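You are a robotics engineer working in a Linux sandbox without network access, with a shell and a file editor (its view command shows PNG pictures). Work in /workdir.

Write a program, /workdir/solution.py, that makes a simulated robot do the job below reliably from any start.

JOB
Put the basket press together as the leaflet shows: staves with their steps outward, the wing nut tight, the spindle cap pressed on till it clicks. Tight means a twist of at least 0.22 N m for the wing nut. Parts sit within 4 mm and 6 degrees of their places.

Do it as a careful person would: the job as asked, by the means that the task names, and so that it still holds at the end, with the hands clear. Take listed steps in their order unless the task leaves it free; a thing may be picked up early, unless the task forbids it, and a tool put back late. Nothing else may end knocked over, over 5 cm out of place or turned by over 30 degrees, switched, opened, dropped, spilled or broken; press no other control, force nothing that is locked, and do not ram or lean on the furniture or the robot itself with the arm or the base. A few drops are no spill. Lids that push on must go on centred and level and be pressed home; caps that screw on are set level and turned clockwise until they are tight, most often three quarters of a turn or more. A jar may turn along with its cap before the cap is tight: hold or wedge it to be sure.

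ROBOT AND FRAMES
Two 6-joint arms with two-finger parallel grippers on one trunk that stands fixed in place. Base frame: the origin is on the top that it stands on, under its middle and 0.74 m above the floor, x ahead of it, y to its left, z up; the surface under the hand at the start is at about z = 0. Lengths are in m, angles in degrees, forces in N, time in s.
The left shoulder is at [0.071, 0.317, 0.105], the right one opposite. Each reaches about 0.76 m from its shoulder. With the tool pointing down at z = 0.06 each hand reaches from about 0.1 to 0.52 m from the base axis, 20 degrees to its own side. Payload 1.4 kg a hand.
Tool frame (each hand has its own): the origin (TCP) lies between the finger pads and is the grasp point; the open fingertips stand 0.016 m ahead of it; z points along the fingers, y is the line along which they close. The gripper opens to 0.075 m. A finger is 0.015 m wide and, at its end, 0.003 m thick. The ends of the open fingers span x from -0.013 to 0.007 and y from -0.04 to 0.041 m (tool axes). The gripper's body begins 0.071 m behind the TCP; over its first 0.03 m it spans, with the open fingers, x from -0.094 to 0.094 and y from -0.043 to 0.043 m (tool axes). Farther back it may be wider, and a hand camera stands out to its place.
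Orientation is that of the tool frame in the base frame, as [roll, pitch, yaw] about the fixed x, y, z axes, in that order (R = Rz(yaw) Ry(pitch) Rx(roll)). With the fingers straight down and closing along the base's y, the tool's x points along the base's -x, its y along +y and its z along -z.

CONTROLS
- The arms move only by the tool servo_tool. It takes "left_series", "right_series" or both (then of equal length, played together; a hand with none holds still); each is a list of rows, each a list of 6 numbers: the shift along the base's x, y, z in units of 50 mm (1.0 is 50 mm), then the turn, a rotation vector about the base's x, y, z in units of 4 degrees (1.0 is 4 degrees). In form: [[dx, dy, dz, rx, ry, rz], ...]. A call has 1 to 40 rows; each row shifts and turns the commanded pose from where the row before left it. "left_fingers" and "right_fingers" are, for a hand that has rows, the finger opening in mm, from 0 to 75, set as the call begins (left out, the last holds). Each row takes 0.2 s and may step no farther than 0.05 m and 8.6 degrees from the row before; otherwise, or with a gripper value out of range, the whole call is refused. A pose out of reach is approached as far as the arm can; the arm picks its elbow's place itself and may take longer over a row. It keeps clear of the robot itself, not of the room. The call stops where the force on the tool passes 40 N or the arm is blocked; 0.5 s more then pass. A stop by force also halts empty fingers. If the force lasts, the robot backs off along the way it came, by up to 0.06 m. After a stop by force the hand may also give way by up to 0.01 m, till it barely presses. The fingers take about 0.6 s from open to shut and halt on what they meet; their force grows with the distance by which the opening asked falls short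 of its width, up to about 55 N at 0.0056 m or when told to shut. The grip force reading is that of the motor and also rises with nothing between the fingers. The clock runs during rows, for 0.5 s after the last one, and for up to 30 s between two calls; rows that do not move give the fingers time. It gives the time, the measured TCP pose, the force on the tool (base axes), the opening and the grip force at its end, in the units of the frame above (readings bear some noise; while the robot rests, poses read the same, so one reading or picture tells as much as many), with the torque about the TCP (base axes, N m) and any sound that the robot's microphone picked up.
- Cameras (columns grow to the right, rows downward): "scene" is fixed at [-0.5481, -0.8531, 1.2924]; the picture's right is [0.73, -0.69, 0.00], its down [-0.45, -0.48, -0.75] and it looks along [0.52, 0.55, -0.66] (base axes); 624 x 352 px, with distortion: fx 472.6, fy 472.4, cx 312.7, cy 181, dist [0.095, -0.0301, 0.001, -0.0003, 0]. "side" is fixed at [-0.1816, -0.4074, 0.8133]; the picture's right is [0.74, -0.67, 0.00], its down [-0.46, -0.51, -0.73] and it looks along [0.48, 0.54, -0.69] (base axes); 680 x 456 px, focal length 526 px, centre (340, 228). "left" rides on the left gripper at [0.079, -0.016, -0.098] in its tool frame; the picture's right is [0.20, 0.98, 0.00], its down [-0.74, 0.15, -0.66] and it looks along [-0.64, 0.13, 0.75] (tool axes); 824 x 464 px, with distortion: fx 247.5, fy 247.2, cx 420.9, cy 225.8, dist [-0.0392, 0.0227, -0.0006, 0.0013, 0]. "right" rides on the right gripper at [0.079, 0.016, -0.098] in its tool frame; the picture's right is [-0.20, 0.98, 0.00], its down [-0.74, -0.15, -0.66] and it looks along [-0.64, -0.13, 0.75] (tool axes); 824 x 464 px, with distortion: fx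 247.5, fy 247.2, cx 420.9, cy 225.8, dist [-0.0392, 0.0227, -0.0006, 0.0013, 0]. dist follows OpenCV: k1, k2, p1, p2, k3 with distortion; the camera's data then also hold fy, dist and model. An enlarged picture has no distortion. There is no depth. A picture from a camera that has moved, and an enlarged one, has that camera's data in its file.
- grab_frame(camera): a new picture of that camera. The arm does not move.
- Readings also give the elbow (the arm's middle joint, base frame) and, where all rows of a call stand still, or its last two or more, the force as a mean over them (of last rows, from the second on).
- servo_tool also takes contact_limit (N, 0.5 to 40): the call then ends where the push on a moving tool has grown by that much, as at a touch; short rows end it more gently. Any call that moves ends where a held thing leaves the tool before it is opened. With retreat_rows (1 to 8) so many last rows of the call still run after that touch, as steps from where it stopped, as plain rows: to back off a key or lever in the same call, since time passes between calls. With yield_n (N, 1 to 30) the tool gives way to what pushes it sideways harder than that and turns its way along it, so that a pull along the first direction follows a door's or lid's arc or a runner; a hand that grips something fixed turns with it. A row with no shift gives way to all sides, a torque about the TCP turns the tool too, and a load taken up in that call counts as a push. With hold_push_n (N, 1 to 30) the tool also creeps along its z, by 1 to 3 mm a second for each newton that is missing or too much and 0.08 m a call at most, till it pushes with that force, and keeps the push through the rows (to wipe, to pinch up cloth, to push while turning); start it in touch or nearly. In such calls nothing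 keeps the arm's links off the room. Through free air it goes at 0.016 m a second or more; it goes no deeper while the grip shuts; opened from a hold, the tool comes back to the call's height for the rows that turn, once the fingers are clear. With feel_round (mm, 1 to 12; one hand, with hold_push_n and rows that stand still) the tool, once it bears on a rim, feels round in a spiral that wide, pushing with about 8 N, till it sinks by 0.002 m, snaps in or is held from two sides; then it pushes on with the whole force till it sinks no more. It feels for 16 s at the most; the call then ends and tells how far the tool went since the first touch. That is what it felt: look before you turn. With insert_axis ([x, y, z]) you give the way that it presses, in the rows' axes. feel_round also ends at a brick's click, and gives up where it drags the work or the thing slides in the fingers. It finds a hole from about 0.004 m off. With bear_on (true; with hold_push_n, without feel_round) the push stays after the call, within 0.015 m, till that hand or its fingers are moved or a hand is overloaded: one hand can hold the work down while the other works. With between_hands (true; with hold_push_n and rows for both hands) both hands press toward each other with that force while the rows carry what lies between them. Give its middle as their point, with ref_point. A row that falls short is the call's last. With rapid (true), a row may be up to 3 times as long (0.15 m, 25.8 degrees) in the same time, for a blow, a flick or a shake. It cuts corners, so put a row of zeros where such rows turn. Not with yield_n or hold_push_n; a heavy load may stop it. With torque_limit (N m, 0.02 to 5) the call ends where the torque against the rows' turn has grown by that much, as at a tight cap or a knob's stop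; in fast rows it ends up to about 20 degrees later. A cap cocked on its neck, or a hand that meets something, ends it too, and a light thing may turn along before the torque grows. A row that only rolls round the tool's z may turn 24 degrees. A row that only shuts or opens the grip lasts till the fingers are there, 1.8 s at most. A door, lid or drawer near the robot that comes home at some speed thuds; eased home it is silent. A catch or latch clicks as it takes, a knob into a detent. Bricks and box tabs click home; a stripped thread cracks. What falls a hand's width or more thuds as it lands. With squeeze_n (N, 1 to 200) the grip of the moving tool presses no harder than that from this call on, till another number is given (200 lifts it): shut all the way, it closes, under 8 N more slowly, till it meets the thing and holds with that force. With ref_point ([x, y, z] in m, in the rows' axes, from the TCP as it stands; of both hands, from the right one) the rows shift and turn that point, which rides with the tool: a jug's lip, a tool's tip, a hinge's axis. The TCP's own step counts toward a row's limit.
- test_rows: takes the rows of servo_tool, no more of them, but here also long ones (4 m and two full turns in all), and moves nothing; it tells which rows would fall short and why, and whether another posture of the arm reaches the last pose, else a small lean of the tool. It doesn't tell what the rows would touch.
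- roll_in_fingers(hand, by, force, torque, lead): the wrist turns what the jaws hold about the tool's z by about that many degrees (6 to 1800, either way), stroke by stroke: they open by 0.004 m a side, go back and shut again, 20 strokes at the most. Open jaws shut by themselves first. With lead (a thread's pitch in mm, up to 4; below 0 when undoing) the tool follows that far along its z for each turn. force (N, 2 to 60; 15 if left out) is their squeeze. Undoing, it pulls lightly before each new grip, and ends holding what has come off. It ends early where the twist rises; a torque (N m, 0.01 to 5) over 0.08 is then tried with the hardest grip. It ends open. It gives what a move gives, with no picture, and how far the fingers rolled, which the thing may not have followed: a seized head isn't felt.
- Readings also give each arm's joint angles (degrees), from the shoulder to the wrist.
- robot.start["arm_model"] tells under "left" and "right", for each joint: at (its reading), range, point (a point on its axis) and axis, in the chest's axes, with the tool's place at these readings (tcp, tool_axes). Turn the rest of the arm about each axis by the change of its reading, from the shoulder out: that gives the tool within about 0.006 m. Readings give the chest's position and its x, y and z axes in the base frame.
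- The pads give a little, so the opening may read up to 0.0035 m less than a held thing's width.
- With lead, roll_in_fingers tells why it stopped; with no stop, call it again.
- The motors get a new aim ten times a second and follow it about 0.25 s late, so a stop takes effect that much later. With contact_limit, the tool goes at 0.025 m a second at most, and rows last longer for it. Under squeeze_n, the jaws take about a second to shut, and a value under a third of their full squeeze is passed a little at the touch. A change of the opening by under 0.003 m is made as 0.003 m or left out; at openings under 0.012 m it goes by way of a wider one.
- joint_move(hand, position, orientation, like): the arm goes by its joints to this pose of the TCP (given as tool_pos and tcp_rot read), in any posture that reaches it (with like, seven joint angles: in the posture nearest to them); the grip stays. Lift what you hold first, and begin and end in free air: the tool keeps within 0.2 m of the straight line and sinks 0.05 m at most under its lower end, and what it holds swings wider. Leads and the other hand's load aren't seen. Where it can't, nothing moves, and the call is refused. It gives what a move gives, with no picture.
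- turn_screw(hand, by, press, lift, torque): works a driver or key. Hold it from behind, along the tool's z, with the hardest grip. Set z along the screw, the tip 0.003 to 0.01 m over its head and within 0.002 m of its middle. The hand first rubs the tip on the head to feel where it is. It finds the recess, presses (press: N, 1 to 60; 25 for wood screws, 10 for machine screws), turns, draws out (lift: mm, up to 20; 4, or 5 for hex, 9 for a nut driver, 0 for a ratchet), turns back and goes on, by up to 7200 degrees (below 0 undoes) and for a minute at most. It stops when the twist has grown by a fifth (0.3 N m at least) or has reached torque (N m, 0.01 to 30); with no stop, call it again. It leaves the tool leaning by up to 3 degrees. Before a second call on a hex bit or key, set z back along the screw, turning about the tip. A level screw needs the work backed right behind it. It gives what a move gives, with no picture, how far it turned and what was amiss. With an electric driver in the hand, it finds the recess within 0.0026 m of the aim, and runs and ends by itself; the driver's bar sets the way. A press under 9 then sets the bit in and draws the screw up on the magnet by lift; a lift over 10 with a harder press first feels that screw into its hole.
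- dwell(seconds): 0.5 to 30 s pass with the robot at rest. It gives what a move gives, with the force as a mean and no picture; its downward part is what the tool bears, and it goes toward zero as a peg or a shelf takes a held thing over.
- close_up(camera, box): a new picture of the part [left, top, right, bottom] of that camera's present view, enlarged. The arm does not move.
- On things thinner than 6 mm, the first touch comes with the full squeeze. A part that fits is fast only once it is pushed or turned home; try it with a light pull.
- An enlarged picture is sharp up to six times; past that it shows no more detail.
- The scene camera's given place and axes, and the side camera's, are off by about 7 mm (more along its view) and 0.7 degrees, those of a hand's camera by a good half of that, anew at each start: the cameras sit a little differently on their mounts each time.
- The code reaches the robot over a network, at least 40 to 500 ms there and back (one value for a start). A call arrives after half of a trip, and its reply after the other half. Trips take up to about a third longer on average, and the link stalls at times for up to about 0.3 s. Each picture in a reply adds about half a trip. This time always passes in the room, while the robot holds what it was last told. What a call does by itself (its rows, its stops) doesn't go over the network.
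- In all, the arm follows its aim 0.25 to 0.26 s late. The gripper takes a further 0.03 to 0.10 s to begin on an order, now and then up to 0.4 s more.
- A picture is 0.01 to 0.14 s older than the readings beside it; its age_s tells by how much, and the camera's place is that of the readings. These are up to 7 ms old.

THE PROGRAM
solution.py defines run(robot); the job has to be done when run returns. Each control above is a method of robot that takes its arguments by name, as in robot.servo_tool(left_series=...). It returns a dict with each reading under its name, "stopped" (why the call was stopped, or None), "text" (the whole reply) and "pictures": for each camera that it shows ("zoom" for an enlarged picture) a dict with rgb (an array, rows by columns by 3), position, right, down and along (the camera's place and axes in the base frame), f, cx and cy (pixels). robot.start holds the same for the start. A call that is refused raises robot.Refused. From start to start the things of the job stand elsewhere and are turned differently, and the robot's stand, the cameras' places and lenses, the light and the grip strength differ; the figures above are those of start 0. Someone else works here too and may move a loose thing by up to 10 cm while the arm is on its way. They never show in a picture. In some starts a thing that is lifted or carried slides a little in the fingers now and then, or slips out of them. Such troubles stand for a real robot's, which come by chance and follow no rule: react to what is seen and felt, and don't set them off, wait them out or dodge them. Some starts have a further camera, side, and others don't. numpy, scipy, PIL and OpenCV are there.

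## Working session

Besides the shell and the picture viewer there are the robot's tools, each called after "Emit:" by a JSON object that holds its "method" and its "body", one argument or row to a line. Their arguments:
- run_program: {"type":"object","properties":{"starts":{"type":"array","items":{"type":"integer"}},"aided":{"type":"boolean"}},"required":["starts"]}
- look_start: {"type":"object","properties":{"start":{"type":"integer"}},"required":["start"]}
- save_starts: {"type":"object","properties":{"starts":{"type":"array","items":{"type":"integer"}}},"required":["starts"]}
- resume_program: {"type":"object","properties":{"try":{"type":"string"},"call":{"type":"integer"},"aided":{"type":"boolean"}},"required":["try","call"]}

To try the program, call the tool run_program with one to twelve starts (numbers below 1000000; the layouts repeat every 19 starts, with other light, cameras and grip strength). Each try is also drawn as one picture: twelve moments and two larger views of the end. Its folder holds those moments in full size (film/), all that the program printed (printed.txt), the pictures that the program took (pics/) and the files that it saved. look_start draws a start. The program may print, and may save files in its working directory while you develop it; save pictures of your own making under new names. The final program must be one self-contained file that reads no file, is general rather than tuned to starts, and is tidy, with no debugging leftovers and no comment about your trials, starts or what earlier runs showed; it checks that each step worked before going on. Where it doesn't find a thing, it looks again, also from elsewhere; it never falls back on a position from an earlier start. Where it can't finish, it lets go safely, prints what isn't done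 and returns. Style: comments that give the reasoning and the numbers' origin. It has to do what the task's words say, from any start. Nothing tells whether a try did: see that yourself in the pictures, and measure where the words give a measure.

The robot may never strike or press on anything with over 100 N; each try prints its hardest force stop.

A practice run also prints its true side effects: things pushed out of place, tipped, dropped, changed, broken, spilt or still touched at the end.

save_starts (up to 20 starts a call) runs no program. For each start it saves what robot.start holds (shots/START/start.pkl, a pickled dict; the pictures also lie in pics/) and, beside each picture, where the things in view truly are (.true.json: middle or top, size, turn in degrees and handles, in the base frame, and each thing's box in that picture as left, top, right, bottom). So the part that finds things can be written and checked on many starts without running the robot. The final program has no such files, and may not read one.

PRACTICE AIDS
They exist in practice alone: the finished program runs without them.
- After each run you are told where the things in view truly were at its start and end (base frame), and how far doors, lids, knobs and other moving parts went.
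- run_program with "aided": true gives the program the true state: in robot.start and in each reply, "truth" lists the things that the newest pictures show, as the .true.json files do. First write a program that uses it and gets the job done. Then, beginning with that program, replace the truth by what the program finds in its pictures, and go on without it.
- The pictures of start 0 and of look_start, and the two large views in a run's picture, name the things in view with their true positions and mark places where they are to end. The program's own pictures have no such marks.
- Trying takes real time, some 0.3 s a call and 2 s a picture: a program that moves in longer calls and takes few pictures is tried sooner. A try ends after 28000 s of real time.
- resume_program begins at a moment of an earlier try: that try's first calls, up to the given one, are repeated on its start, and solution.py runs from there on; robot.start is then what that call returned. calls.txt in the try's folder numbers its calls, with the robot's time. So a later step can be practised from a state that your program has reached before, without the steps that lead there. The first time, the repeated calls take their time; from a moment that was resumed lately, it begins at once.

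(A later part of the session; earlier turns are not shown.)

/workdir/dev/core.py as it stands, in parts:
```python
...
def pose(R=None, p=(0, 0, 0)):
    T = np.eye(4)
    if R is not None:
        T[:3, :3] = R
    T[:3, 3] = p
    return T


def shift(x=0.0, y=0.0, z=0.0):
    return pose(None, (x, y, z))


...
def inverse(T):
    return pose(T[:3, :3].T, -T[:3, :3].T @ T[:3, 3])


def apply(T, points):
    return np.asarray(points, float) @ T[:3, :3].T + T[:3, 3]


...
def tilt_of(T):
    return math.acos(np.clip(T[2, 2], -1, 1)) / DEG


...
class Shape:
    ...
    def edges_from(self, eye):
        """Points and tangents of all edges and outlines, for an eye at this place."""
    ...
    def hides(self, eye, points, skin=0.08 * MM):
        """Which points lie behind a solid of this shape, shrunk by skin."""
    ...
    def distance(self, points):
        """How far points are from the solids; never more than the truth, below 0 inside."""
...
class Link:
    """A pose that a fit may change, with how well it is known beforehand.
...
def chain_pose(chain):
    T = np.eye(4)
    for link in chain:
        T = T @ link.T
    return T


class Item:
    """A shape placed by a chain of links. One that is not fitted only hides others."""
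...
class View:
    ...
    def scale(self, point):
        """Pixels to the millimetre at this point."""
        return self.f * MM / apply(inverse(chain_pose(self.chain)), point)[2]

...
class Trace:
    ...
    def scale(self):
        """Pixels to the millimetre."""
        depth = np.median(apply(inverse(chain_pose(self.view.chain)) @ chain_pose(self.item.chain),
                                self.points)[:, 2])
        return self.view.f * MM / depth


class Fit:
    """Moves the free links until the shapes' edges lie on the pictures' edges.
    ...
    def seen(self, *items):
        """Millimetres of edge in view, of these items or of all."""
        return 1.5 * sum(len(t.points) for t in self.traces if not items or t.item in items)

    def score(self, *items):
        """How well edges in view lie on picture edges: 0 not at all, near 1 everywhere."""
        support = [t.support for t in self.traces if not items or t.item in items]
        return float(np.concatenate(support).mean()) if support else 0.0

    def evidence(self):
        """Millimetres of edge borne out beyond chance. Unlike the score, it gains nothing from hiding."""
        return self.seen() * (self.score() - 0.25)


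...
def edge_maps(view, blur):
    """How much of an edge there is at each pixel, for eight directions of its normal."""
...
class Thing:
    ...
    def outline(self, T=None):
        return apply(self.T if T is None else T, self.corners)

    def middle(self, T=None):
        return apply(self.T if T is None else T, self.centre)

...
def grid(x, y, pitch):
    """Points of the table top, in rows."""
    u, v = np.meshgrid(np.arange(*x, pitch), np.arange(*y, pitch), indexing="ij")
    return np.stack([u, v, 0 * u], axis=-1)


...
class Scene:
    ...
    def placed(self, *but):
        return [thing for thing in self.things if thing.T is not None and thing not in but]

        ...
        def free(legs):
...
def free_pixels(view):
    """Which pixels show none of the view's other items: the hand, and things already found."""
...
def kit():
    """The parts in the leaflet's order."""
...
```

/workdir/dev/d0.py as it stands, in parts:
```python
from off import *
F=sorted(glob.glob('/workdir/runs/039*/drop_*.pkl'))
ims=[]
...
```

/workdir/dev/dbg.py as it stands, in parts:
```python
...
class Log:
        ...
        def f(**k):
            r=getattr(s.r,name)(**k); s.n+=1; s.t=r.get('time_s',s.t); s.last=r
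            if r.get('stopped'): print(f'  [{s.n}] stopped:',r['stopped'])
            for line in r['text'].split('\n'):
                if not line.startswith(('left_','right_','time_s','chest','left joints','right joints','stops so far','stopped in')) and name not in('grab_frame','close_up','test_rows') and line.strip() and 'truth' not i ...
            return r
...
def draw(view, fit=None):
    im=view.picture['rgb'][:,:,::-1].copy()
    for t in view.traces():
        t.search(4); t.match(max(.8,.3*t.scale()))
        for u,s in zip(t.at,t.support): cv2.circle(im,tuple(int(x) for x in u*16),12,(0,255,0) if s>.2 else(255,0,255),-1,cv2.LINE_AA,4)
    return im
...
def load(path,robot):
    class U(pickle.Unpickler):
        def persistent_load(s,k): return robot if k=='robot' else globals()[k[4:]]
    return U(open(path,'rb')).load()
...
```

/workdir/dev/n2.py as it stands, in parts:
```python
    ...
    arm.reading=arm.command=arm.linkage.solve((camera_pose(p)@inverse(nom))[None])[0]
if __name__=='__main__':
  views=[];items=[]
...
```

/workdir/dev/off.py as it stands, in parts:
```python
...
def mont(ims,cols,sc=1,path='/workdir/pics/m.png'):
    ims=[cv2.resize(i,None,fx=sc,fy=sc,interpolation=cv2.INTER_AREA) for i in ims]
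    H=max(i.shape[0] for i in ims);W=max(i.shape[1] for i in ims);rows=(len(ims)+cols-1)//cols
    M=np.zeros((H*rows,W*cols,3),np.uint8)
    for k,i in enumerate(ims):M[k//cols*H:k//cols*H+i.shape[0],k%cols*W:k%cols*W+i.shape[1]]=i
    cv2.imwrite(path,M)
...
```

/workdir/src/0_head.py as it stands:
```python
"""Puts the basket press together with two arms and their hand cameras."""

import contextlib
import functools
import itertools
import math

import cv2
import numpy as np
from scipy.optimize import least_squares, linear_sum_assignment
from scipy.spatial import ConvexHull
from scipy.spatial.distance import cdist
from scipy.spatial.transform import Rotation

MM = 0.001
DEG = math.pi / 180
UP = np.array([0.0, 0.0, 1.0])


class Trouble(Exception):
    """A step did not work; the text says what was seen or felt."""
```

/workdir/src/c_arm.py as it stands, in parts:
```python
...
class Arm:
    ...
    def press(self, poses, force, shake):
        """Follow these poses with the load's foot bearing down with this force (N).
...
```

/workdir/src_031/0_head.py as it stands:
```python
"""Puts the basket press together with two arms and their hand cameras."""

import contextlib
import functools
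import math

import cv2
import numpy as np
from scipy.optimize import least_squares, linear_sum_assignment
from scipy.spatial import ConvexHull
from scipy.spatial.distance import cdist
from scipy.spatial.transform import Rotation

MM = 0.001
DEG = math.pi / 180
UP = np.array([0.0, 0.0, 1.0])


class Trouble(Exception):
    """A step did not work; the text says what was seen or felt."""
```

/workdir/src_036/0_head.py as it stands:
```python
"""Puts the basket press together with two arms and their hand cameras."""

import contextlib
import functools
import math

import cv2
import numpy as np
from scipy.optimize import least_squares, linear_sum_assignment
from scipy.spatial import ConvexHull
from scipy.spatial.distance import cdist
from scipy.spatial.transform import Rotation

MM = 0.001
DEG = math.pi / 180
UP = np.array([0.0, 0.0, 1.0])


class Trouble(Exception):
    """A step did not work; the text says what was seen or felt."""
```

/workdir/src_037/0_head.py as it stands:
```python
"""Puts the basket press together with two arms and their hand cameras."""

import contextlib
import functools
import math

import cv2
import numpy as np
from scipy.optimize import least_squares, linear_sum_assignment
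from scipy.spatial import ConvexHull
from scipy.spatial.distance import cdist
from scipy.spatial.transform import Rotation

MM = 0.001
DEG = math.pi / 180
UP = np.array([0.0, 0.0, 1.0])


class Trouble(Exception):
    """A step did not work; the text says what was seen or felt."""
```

View /workdir/pics/m.png

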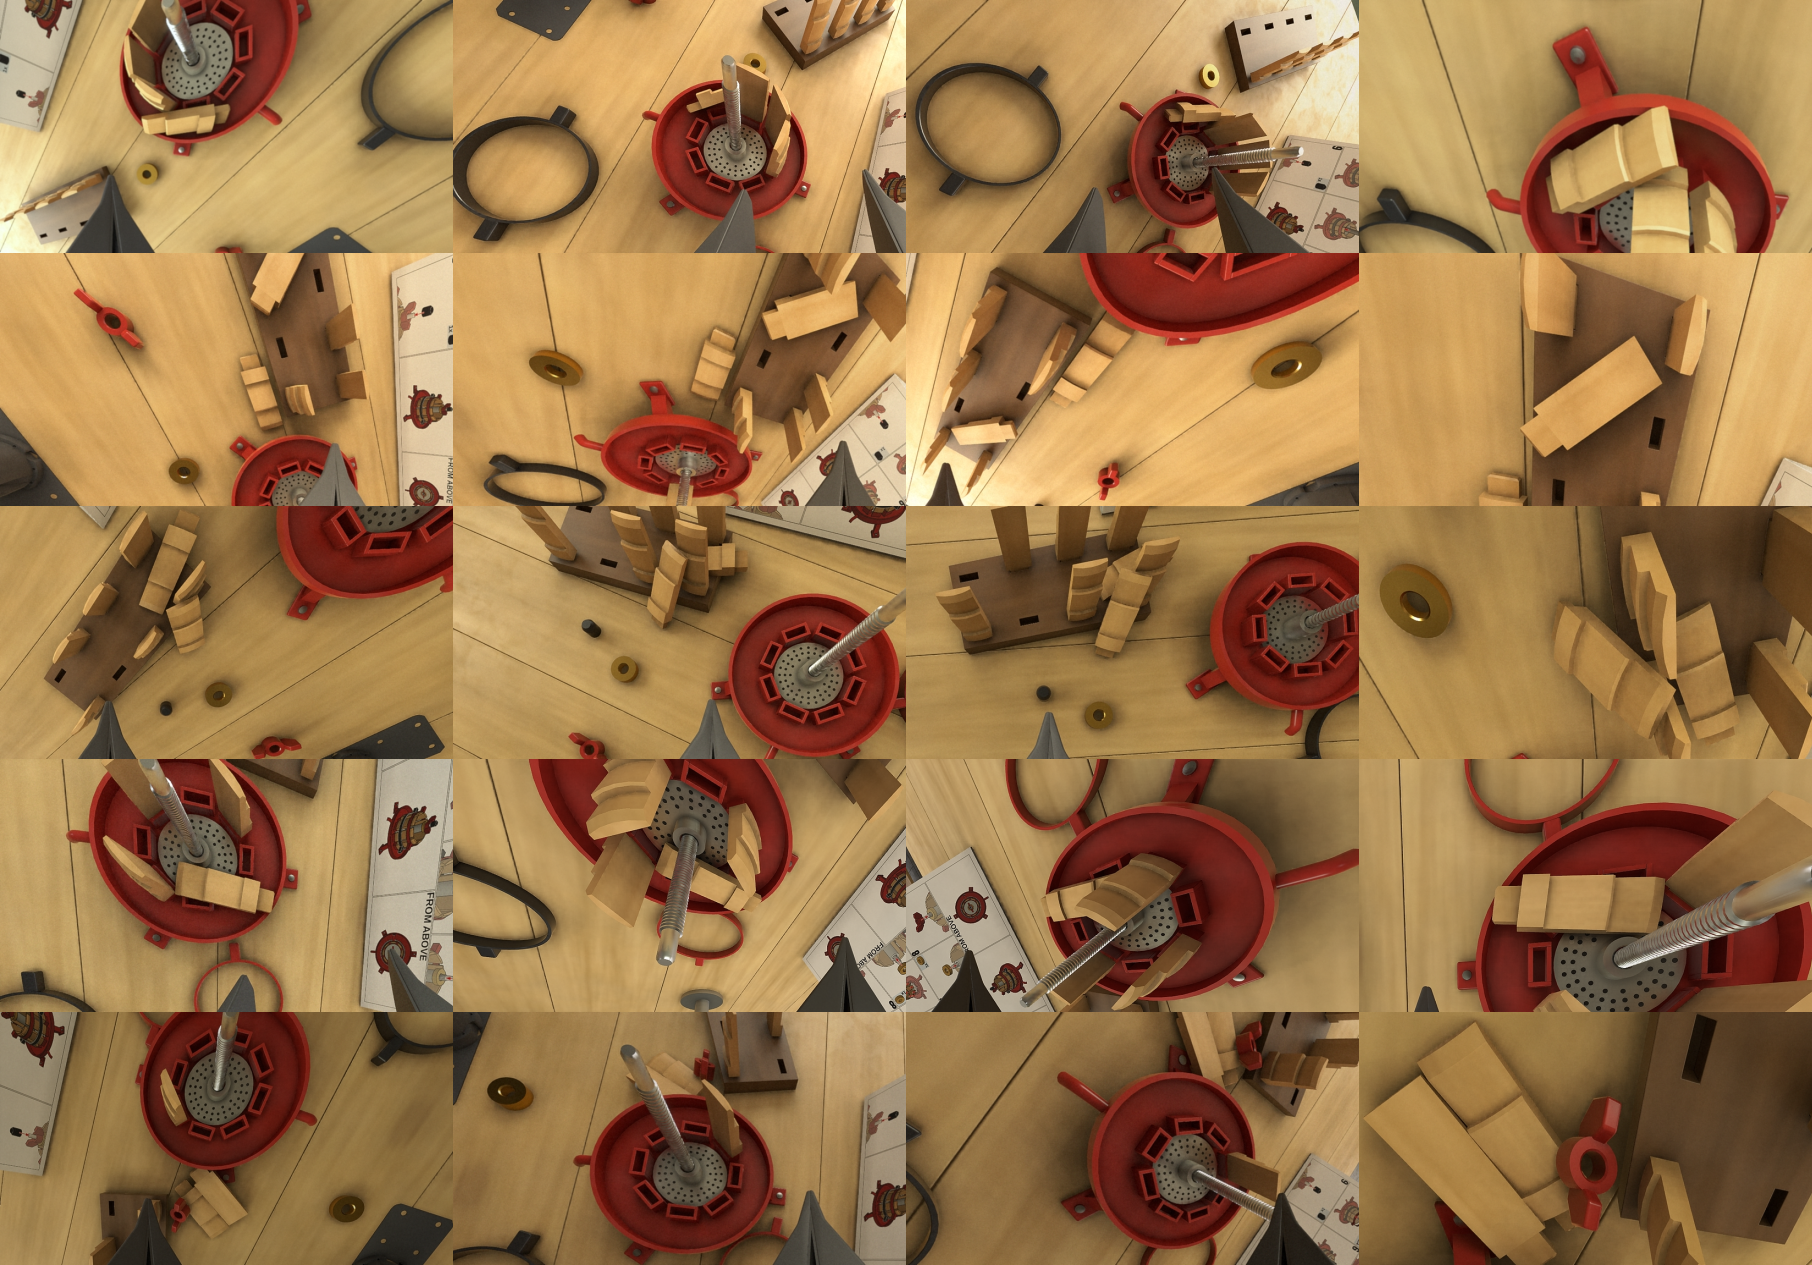

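```bash
cd /workdir; cat > src/e_tumble.py <<'EOF'


# ---------------------------------------------------------------------------
# Finding a part that has gone missing. It may lie any way up and on other things, so a great
# many poses are let fall onto what is known, and tried against pictures from several sides.
# ---------------------------------------------------------------------------

def chunks(array, size=4000):
    return np.array_split(array, 1 + len(array) // size)


class Relief:
    """The height of the known things over a square patch of the table."""

    PITCH = 2 * MM

    def __init__(self, scene, middle, reach):
        self.spots = grid(*(middle[:2, None] + (-reach, reach)), self.PITCH)
        self.heights = np.zeros(self.spots.shape[:2], np.float32)
        for thing in scene.placed():
            low, high = thing.outline().min(0) - MM, thing.outline().max(0) + MM
            probes = self.spots + UP * min(high[2], 0.3)
            sinking = ((probes > low) & (probes < high))[..., :2].all(2)
            while sinking.any():
                # Steps of 2 mm cannot pass through the dish's floor with 0.7 mm added on each side.
                away = thing.shape.distance(apply(inverse(thing.T), probes[sinking]))
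                touching = np.zeros_like(sinking)
                touching[sinking] = away < 0.7 * MM
                self.heights[touching] = np.maximum(self.heights, probes[..., 2])[touching]
                probes[sinking, 2] -= np.maximum(away, 2 * MM)
                sinking &= ~touching & (probes[..., 2] > low[2])

    def read(self, field, points):
        """The values of a field over the patch, at these rows of points."""
        at = (points[..., 1::-1] - self.spots[0, 0, 1::-1].astype(np.float32)) / self.PITCH
        return cv2.remap(field, at.astype(np.float32), None, cv2.INTER_NEAREST)

    def shade(self, eye):
        """For each spot, the height below which this eye cannot see."""
        return np.max([(self.read(self.heights, self.spots + t * (eye - self.spots)) - t * eye[2]) / (1 - t)
                       for t in np.arange(0, 0.7, 0.005)], axis=0).astype(np.float32)


class Tumbler:
    """A part in many poses at once. These are poses of its middle, in single precision for speed."""

    def __init__(self, part, relief, random):
        self.relief, self.random = relief, random
        # For 150 directions spread evenly around it, 64 samples of the edges that show from there.
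        height, angle = np.linspace(-0.99, 0.99, 150), np.arange(150) * math.pi * (3 - math.sqrt(5))
        self.directions = np.c_[np.sqrt(1 - height ** 2)[:, None] * np.c_[np.cos(angle), np.sin(angle)], height]
        aspects = []
        for eye in part.centre + 0.3 * self.directions:
            points, tangents = part.shape.edges_from(eye)
            pick = np.flatnonzero(~part.shape.hides(eye, points))
            pick = pick[np.linspace(0, len(pick) - 1, 64).astype(int)]
            aspects.append((points[pick] - part.centre, tangents[pick]))
        self.points, self.tangents = np.float32(aspects).transpose(1, 0, 2, 3)
        # It rests on 128 of those points, each as far as can be from those before it.
        cloud, picked = self.points.reshape(-1, 3), []
        apart = np.linalg.norm(cloud, axis=1)
        for _ in range(128):
            picked.append(cloud[apart.argmax()])
            apart = np.minimum(apart if len(picked) > 1 else np.inf, np.linalg.norm(cloud - picked[-1], axis=1))
        self.skin = np.array(picked)

    def rest(self, poses):
        """Set each pose at the height at which the part touches what is below it."""
        points = (poses[:, :3, :3].reshape(-1, 3) @ self.skin.T).reshape(len(poses), 3, -1)
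        points[:, :2] += poses[:, :2, 3:]
        poses[:, 2, 3] = (self.relief.read(self.relief.heights, points.transpose(0, 2, 1)) - points[:, 2]).max(1)
        return poses

    def jiggled(self, poses, slide, swing):
        """The poses, each shifted and turned at random by about these amounts along the three axes."""
        poses = poses.copy()
        turns = Rotation.from_rotvec(self.random.normal(size=(len(poses), 3)) * swing).as_matrix()
        poses[:, :3, :3] = np.float32(turns) @ poses[:, :3, :3]
        poses[:, :3, 3] += self.random.normal(size=(len(poses), 3)) * slide
        return poses

    def fall(self, places):
        """Poses over these places that have come to rest: whatever tipping lowers the part is kept."""
        poses = np.tile(np.eye(4, dtype=np.float32), (len(places), 1, 1))
        poses[:, :3, :3] = Rotation.from_quat(self.random.normal(size=(len(places), 4))).as_matrix()
        poses[:, :3, 3] = places
        self.rest(poses)
        for swing in np.geomspace(25, 2, 24) * DEG:
            tipped = self.rest(self.jiggled(poses, 0, (swing, swing, 0)))
            lower = tipped[:, 2, 3] < poses[:, 2, 3]
            poses[lower] = tipped[lower]
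        return poses

    def likeness(self, poses, look, maps):
        """How well the part's edges meet those in a look's maps, at each pose."""
        local = np.float32(inverse(look.camera)) @ poses
        aspect = (-(local[:, None, :3, 3] @ local[:, :3, :3])[:, 0] @ self.directions.T).argmax(1)
        x, y, z = (local[:, :3, :3] @ self.points[aspect].transpose(0, 2, 1) + local[:, :3, 3:]).transpose(1, 0, 2)
        dx, dy, dz = (local[:, :3, :3] @ self.tangents[aspect].transpose(0, 2, 1)).transpose(1, 0, 2)
        direction = np.round(np.arctan2(dx * z - x * dz, y * dz - dy * z) * np.float32(8 / math.pi)) % 8
        picture, rows = look.view.picture, look.view.size[1]
        u, v = picture["cx"] - 0.5 + picture["f"] * x / z, picture["cy"] - 0.5 + picture["f"] * y / z
        world = self.points[aspect] @ poses[:, :3, :3].transpose(0, 2, 1) + poses[:, None, :3, 3]
        shown = (v > 0) & (v < rows - 1) & (world[..., 2] > self.relief.read(look.shade, world) - 3 * MM)
        return (cv2.remap(maps, u, v + int(rows) * direction, cv2.INTER_NEAREST) * shown).mean(1)


class Look:
    """A close-up of a patch of the table, and the edges in it that no known thing accounts for."""

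    def __init__(self, scene, arm, picture, relief, target):
        self.hand = Link(arm.T, (1.5, 1.5, 1.5, 0.4, 0.4, 0.4))
        known = [Item(thing.shape, Link(thing.T)) for thing in scene.placed()]
        view = scene.view(arm, picture, self.hand, known, scene.placed())
        fit, self.scale = Fit([view], (2, 1, 0.5)), view.scale(target)
        self.camera = chain_pose(view.chain)
        self.shade, self.free = relief.shade(self.camera[:3, 3]), free_pixels(view)
        taken = np.zeros((8, *self.free.shape), np.uint8)
        for trace in fit.traces:
            direction = np.round(np.arctan2(trace.along[:, 0], -trace.along[:, 1]) * 8 / math.pi).astype(int)
            for k in (-1, 0, 1):
                taken[((direction + k) % 8, *np.round(trace.at).astype(int).T[::-1])] = 1
        spread = np.ones((1 + 2 * int(1.5 * self.scale),) * 2)
        self.edges = edge_maps(view, 0.5) * self.free * [1 - 0.8 * cv2.dilate(t, spread) for t in taken]
        self.hand = Link(self.hand.T, (0.7, 0.7, 0.7, 0.2, 0.2, 0.2))
        self.view = scene.view(arm, picture, self.hand)

    def maps(self, blur):
        """The maps, one under the other, blurred by so many mm and less what chance gives thereabouts."""
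        maps = np.array([cv2.GaussianBlur(edges, (0, 0), blur * self.scale) for edges in np.float32(self.edges)])
        chance = cv2.GaussianBlur(maps.mean(0), (0, 0), 12 * self.scale)
        return np.vstack((maps - chance) * self.free * np.float32(blur * self.scale))


def sift(tumbler, looks, poses, fineness):
    """The few poses that the looks bear out best, each bettered by trying others ever closer around it."""
    for blur, kept, tries in ((2.5, 600, 1), (2, 200, 100), (1.3, 60, 200), (0.8, 12, 300)):
        blur = max(blur * fineness, 0.5)
        tried = np.repeat(poses, tries, axis=0)
        if tries > 1:
            tried = tumbler.jiggled(tried, 0.9 * blur * MM, 2.5 * blur / fineness * DEG)
            tried[::tries] = poses
        scores = sum(np.concatenate([tumbler.likeness(some, look, maps) for some in chunks(tried)])
                     for look in looks for maps in [look.maps(blur)]).reshape(len(poses), tries)
        poses = tried[np.arange(len(poses)) * tries + scores.argmax(1)][np.argsort(-scores.max(1))[:kept]]
    print("   sift", np.sort(scores.max(1))[::-1][[0, 3, 11, 40]])
    return poses


def best_of(part, looks, poses):
    """Fit the part to all looks from each of these poses of its middle. Gives the best pose and its fit."""
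    found = []
    for T in poses:
        link = Link(pose(Rotation.from_matrix(T[:3, :3]).as_matrix(), T[:3, 3]), (3, 3, 3, 6, 6, 6))
        item = Item(part.shape, link, Link(shift(*-part.centre)))
        for look in looks:
            look.hand.T = look.hand.prior
        views = [copy.copy(look.view) for look in looks]
        for view in views:
            view.items = [item, *view.items]
        fit = Fit(views, (1.5, 1, 0.5, 0.25))
        found.append((chain_pose(item.chain), fit))
    return sorted(found, key=lambda pair: -pair[1].evidence())
EOF
sed -i 's/^import contextlib$/import contextlib\nimport copy/' src/0_head.py; dev/mk.sh dev/dbg.py
cat > dev/d1.py <<'EOF'
from off import *
F=sorted(glob.glob('/workdir/runs/039*/drop_*.pkl'))
def case(k):
    i,data,ts=pickle.load(open(F[k],'rb'));sc=load(F[k].replace('drop_','state_drop_'));part=sc.parts[i]
    n=kit()[i];last=part.last;part.__dict__.update(n.__dict__);part.last=last
    return sc,part,data,ts
def looks_of(sc,data,relief,target):
    L=[]
    for hand,reading,opening,p,_ in data:
        arm=getattr(sc,hand);arm.reading=reading;arm.opening=opening;L.append(Look(sc,arm,p,relief,target))
    return L
if __name__=='__main__':
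  ims=[];known={}
  for k in map(int,sys.argv[1:]):
    sc,part,data,ts=case(k);t0=time.time();c=np.r_[part.last[:2],.03];run=F[k].split('/')[-2]
    for j,T in known.get(run,{}).items(): sc.parts[j].T=T
    relief=Relief(sc,c,.15+2*part.radius);tb=Tumbler(part,relief,sc.random);t1=time.time()
    N=150000;places=c+sc.random.uniform(-.15,.15,(N,3));poses=np.vstack([tb.fall(s) for s in chunks(places)]);t2=time.time()
    L=looks_of(sc,data,relief,c);t3=time.time();best=sift(tb,L[:3],poses,min(1,part.radius/.03));t4=time.time()
    found=best_of(part,L[:3],best);T,fit=found[0];W=sc.press.T@shift(-.35,-.15);err=np.linalg.norm(part.middle(T)-apply(W,ts[0]['centre']))/MM
    print(k,part.name,f'err {err:.0f} tilt {tilt_of(T):.0f}/{ts[0]["tilt"]} score {fit.score():.2f} seen {fit.seen():.0f} ev',[(round(f.evidence()),round(tilt_of(U))) for U,f in found[:5]],'off',np.round((apply(W,ts[0]['centre'])-c)[:2]/MM),f'times {t1-t0:.0f} {t2-t1:.0f} {t3-t2:.0f} {t4-t3:.0f} {time.time()-t4:.0f}',flush=True)
    if err<8: known.setdefault(run,{})[sc.parts.index(part)]=T
    for l in L:
        v=copy.copy(l.view);v.items=[Item(part.shape,Link(T)),*v.items];ims.append(draw(v))
    ims+=[np.zeros((9,9,3),np.uint8)]*(4-len(L))
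  mont(ims[:24],4,.55)
EOF
cd dev; timeout 570 python3 d1.py 0 12 13 16 17 25
```

```text
   sift [1.16 0.87 0.73 0.68]
0 stave err 4 tilt 79/79 score 0.66 seen 1174 ev [(483, 79), (482, 79), (482, 79), (101, 82), (99, 82)] off [22. 26.] times 0 11 3 4 1
   sift [1.52 1.48 1.31 1.03]
12 stave err 1 tilt 90/90 score 0.65 seen 1683 ev [(676, 90), (676, 90), (362, 94), (360, 94), (352, 97)] off [  7. -64.] times 0 6 2 3 1
   sift [1.73 1.67 1.33 1.01]
13 stave err 3 tilt 96/96 score 0.64 seen 1221 ev [(479, 96), (477, 96), (477, 96), (476, 95), (475, 95)] off [43. 99.] times 0 6 2 3 1
   sift [1.45 1.37 1.31 1.19]
16 stave err 2 tilt 90/90 score 0.61 seen 1396 ev [(509, 90), (509, 90), (338, 97), (334, 97), (334, 97)] off [10. 97.] times 0 8 3 4 1
   sift [1.15 1.13 0.99 0.81]
17 stave err 2 tilt 35/35 score 0.65 seen 1708 ev [(682, 35), (226, 90), (222, 90), (127, 86), (123, 87)] off [10. 19.] times 0 7 3 3 1
   sift [1.37 1.03 0.97 0.91]
25 stave err 2 tilt 90/90 score 0.68 seen 1192 ev [(508, 90), (284, 91), (194, 89), (66, 124), (46, 73)] off [-16.  -2.] times 0 7 2 3 1
```

```bash
cd /workdir/dev; (timeout 570 python3 d1.py 0 1 2 3 4 5 6 7 8 9 10 11 12 13 14 15 > /tmp/a.txt &  timeout 570 python3 d1.py 16 17 18 19 20 21 22 23 24 25 26 27 28 29 30 31 > /tmp/b.txt; wait); cat /tmp/a.txt /tmp/b.txt | paste - - | cut -c1-230
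```

```text
   sift [1.16 0.87 0.73 0.68]	0 stave err 4 tilt 79/79 score 0.66 seen 1174 ev [(483, 79), (482, 79), (482, 79), (101, 82), (99, 82)] off [22. 26.] times 0 27 3 7 1
   sift [0.85 0.81 0.75 0.66]	1 stave err 358 tilt 84/90 score 0.31 seen 1092 ev [(67, 84), (65, 95), (-14, 86), (-15, 95), (-17, 87)] off [-178. -216.] times 1 14 3 4 1
   sift [1.96 1.89 1.83 1.71]	2 wide hoop err 2 tilt 180/0 score 0.66 seen 3880 ev [(1604, 180), (1604, 180), (1603, 0), (1602, 0), (1602, 0)] off [-35.  57.] times 1 18 2 5 2
   sift [1.36 1.32 1.31 1.2 ]	3 press plate err 4 tilt 0/0 score 0.53 seen 1856 ev [(513, 0), (512, 0), (511, 0), (511, 0), (510, 0)] off [ 31. -59.] times 0 14 2 6 3
   sift [1.61 1.58 1.19 0.94]	4 stave err 1 tilt 96/96 score 0.68 seen 978 ev [(425, 96), (424, 96), (424, 96), (424, 96), (423, 96)] off [  5. -73.] times 1 15 4 6 2
   sift [1.13 1.04 0.98 0.85]	5 stave err 12 tilt 107/96 score 0.30 seen 1264 ev [(67, 107), (61, 108), (60, 85), (48, 91), (37, 92)] off [-4. 66.] times 1 12 3 7 2
   sift [1.51 1.45 1.39 1.28]	6 narrow hoop err 0 tilt 179/0 score 0.60 seen 3222 ev [(1113, 179), (1102, 1), (1101, 1), (772, 1), (770, 1)] off [32. 38.] times 0 14 3 9 4
   sift [0.52 0.47 0.42 0.38]	7 wing nut err 8 tilt 145/36 score 0.37 seen 714 ev [(84, 145), (77, 35), (57, 14), (35, 16), (31, 103)] off [-12. 109.] times 0 15 4 9 2
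   sift [1.23 1.1  1.04 0.86]	8 stave err 4 tilt 97/90 score 0.52 seen 1110 ev [(302, 97), (300, 97), (299, 97), (297, 98), (297, 98)] off [-10.  99.] times 1 22 3 8 1
   sift [1.11 1.   0.98 0.89]	9 stave err 1 tilt 96/96 score 0.65 seen 936 ev [(377, 96), (161, 97), (161, 97), (137, 103), (136, 103)] off [-43. -27.] times 0 18 3 8 1
   sift [1.9  1.82 1.81 1.76]	10 narrow hoop err 1 tilt 180/0 score 0.64 seen 3492 ev [(1374, 180), (1374, 180), (1373, 180), (1200, 0), (1199, 180)] off [ 9. 47.] times 0 15 2 9 4
   sift [0.89 0.81 0.63 0.45]	11 spindle cap err 1 tilt 5/0 score 0.55 seen 314 ev [(95, 5), (94, 5), (94, 4), (93, 3), (92, 3)] off [ 5. 49.] times 0 19 5 9 1
   sift [1.52 1.48 1.31 1.03]	12 stave err 1 tilt 90/90 score 0.65 seen 1683 ev [(676, 90), (676, 90), (362, 94), (360, 94), (352, 97)] off [  7. -64.] times 1 16 4 9 1
   sift [1.73 1.67 1.33 1.01]	13 stave err 3 tilt 96/96 score 0.64 seen 1221 ev [(479, 96), (477, 96), (477, 96), (476, 95), (475, 95)] off [43. 99.] times 0 15 6 10 2
   sift [1.12 1.03 0.96 0.86]	14 wide hoop err 388 tilt 143/0 score 0.43 seen 2076 ev [(378, 143), (375, 143), (349, 143), (349, 37), (334, 133)] off [-222.  -84.] times 2 16 5 9 2
   sift [1.65 1.57 1.32 0.77]	15 wing nut err 3 tilt 1/0 score 0.52 seen 1000 ev [(271, 1), (264, 2), (264, 2), (263, 2), (263, 2)] off [-16.  19.] times 0 14 2 4 1
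   sift [1.45 1.37 1.31 1.19]	16 stave err 2 tilt 90/90 score 0.61 seen 1396 ev [(509, 90), (509, 90), (338, 97), (334, 97), (334, 97)] off [10. 97.] times 0 25 3 8 1
   sift [1.15 1.13 0.99 0.81]	17 stave err 2 tilt 35/35 score 0.65 seen 1708 ev [(682, 35), (226, 90), (222, 90), (127, 86), (123, 87)] off [10. 19.] times 0 14 3 7 1
   sift [0.73 0.72 0.71 0.64]	18 thrust collar err 2553 tilt 100/180 score 0.37 seen 591 ev [(72, 100), (71, 100), (63, 76), (50, 102), (49, 102)] off [2476.  219.] times 0 15 2 9 1
   sift [0.85 0.67 0.65 0.61]	19 wing nut err 2 tilt 96/90 score 0.45 seen 732 ev [(150, 96), (-93, 73), (-96, 78), (-97, 76), (-100, 70)] off [ 34. -35.] times 0 17 3 5 2
   sift [1.1  1.08 1.03 0.96]	20 stave err 128 tilt 89/90 score 0.37 seen 1182 ev [(138, 89), (137, 88), (109, 91), (109, 91), (106, 91)] off [ 100. -134.] times 1 16 3 7 2
   sift [1.22 1.14 1.06 0.86]	21 stave err 1 tilt 96/96 score 0.60 seen 1035 ev [(366, 96), (365, 96), (365, 96), (344, 96), (325, 96)] off [ 31. -42.] times 1 17 2 8 1
   sift [1.52 1.51 1.5  1.45]	22 thrust collar err 2 tilt 1/0 score 0.64 seen 634 ev [(250, 1), (250, 1), (248, 1), (248, 1), (248, 1)] off [-21.  25.] times 0 14 2 4 1
   sift [1.1  1.09 0.95 0.55]	23 spindle cap err 1 tilt 4/0 score 0.59 seen 328 ev [(110, 4), (110, 5), (110, 4), (110, 4), (109, 4)] off [12. 48.] times 0 19 3 7 2
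   sift [1.35 1.2  0.99 0.85]	24 stave err 3 tilt 101/101 score 0.51 seen 1378 ev [(365, 101), (363, 101), (361, 101), (361, 101), (361, 101)] off [-39.  71.] times 1 16 3 9 2
   sift [1.37 1.03 0.97 0.91]	25 stave err 2 tilt 90/90 score 0.68 seen 1192 ev [(508, 90), (284, 91), (194, 89), (66, 124), (46, 73)] off [-16.  -2.] times 0 17 3 9 1
   sift [2.01 1.95 1.86 1.81]	26 wide hoop err 3 tilt 1/0 score 0.68 seen 3897 ev [(1688, 1), (1686, 1), (1685, 179), (1685, 179), (1685, 1)] off [-25.  36.] times 1 14 2 5 3
   sift [1.45 1.44 1.42 1.39]	27 thrust collar err 1 tilt 1/0 score 0.65 seen 626 ev [(247, 1), (238, 0), (238, 0), (238, 0), (237, 1)] off [-1. -1.] times 0 13 2 7 2
   sift [0.77 0.76 0.74 0.71]	28 stave err 127 tilt 92/96 score 0.30 seen 867 ev [(45, 92), (42, 92), (31, 91), (14, 91), (-1, 94)] off [ 31. 172.] times 0 16 3 8 2
   sift [1.59 1.52 1.35 1.03]	29 stave err 1 tilt 90/90 score 0.65 seen 1336 ev [(539, 90), (539, 90), (539, 90), (464, 96), (464, 96)] off [-29. -31.] times 0 14 3 8 2
   sift [1.88 1.85 1.79 1.7 ]	30 wide hoop err 2 tilt 180/0 score 0.65 seen 3818 ev [(1524, 180), (1523, 180), (1523, 180), (1523, 0), (1523, 0)] off [-29.  52.] times 1 17 5 11 5
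   sift [0.98 0.97 0.89 0.62]	31 spindle cap err 1 tilt 89/88 score 0.59 seen 390 ev [(132, 89), (132, 89), (131, 89), (131, 88), (130, 88)] off [67. 47.] times 0 17 3 8 1
```

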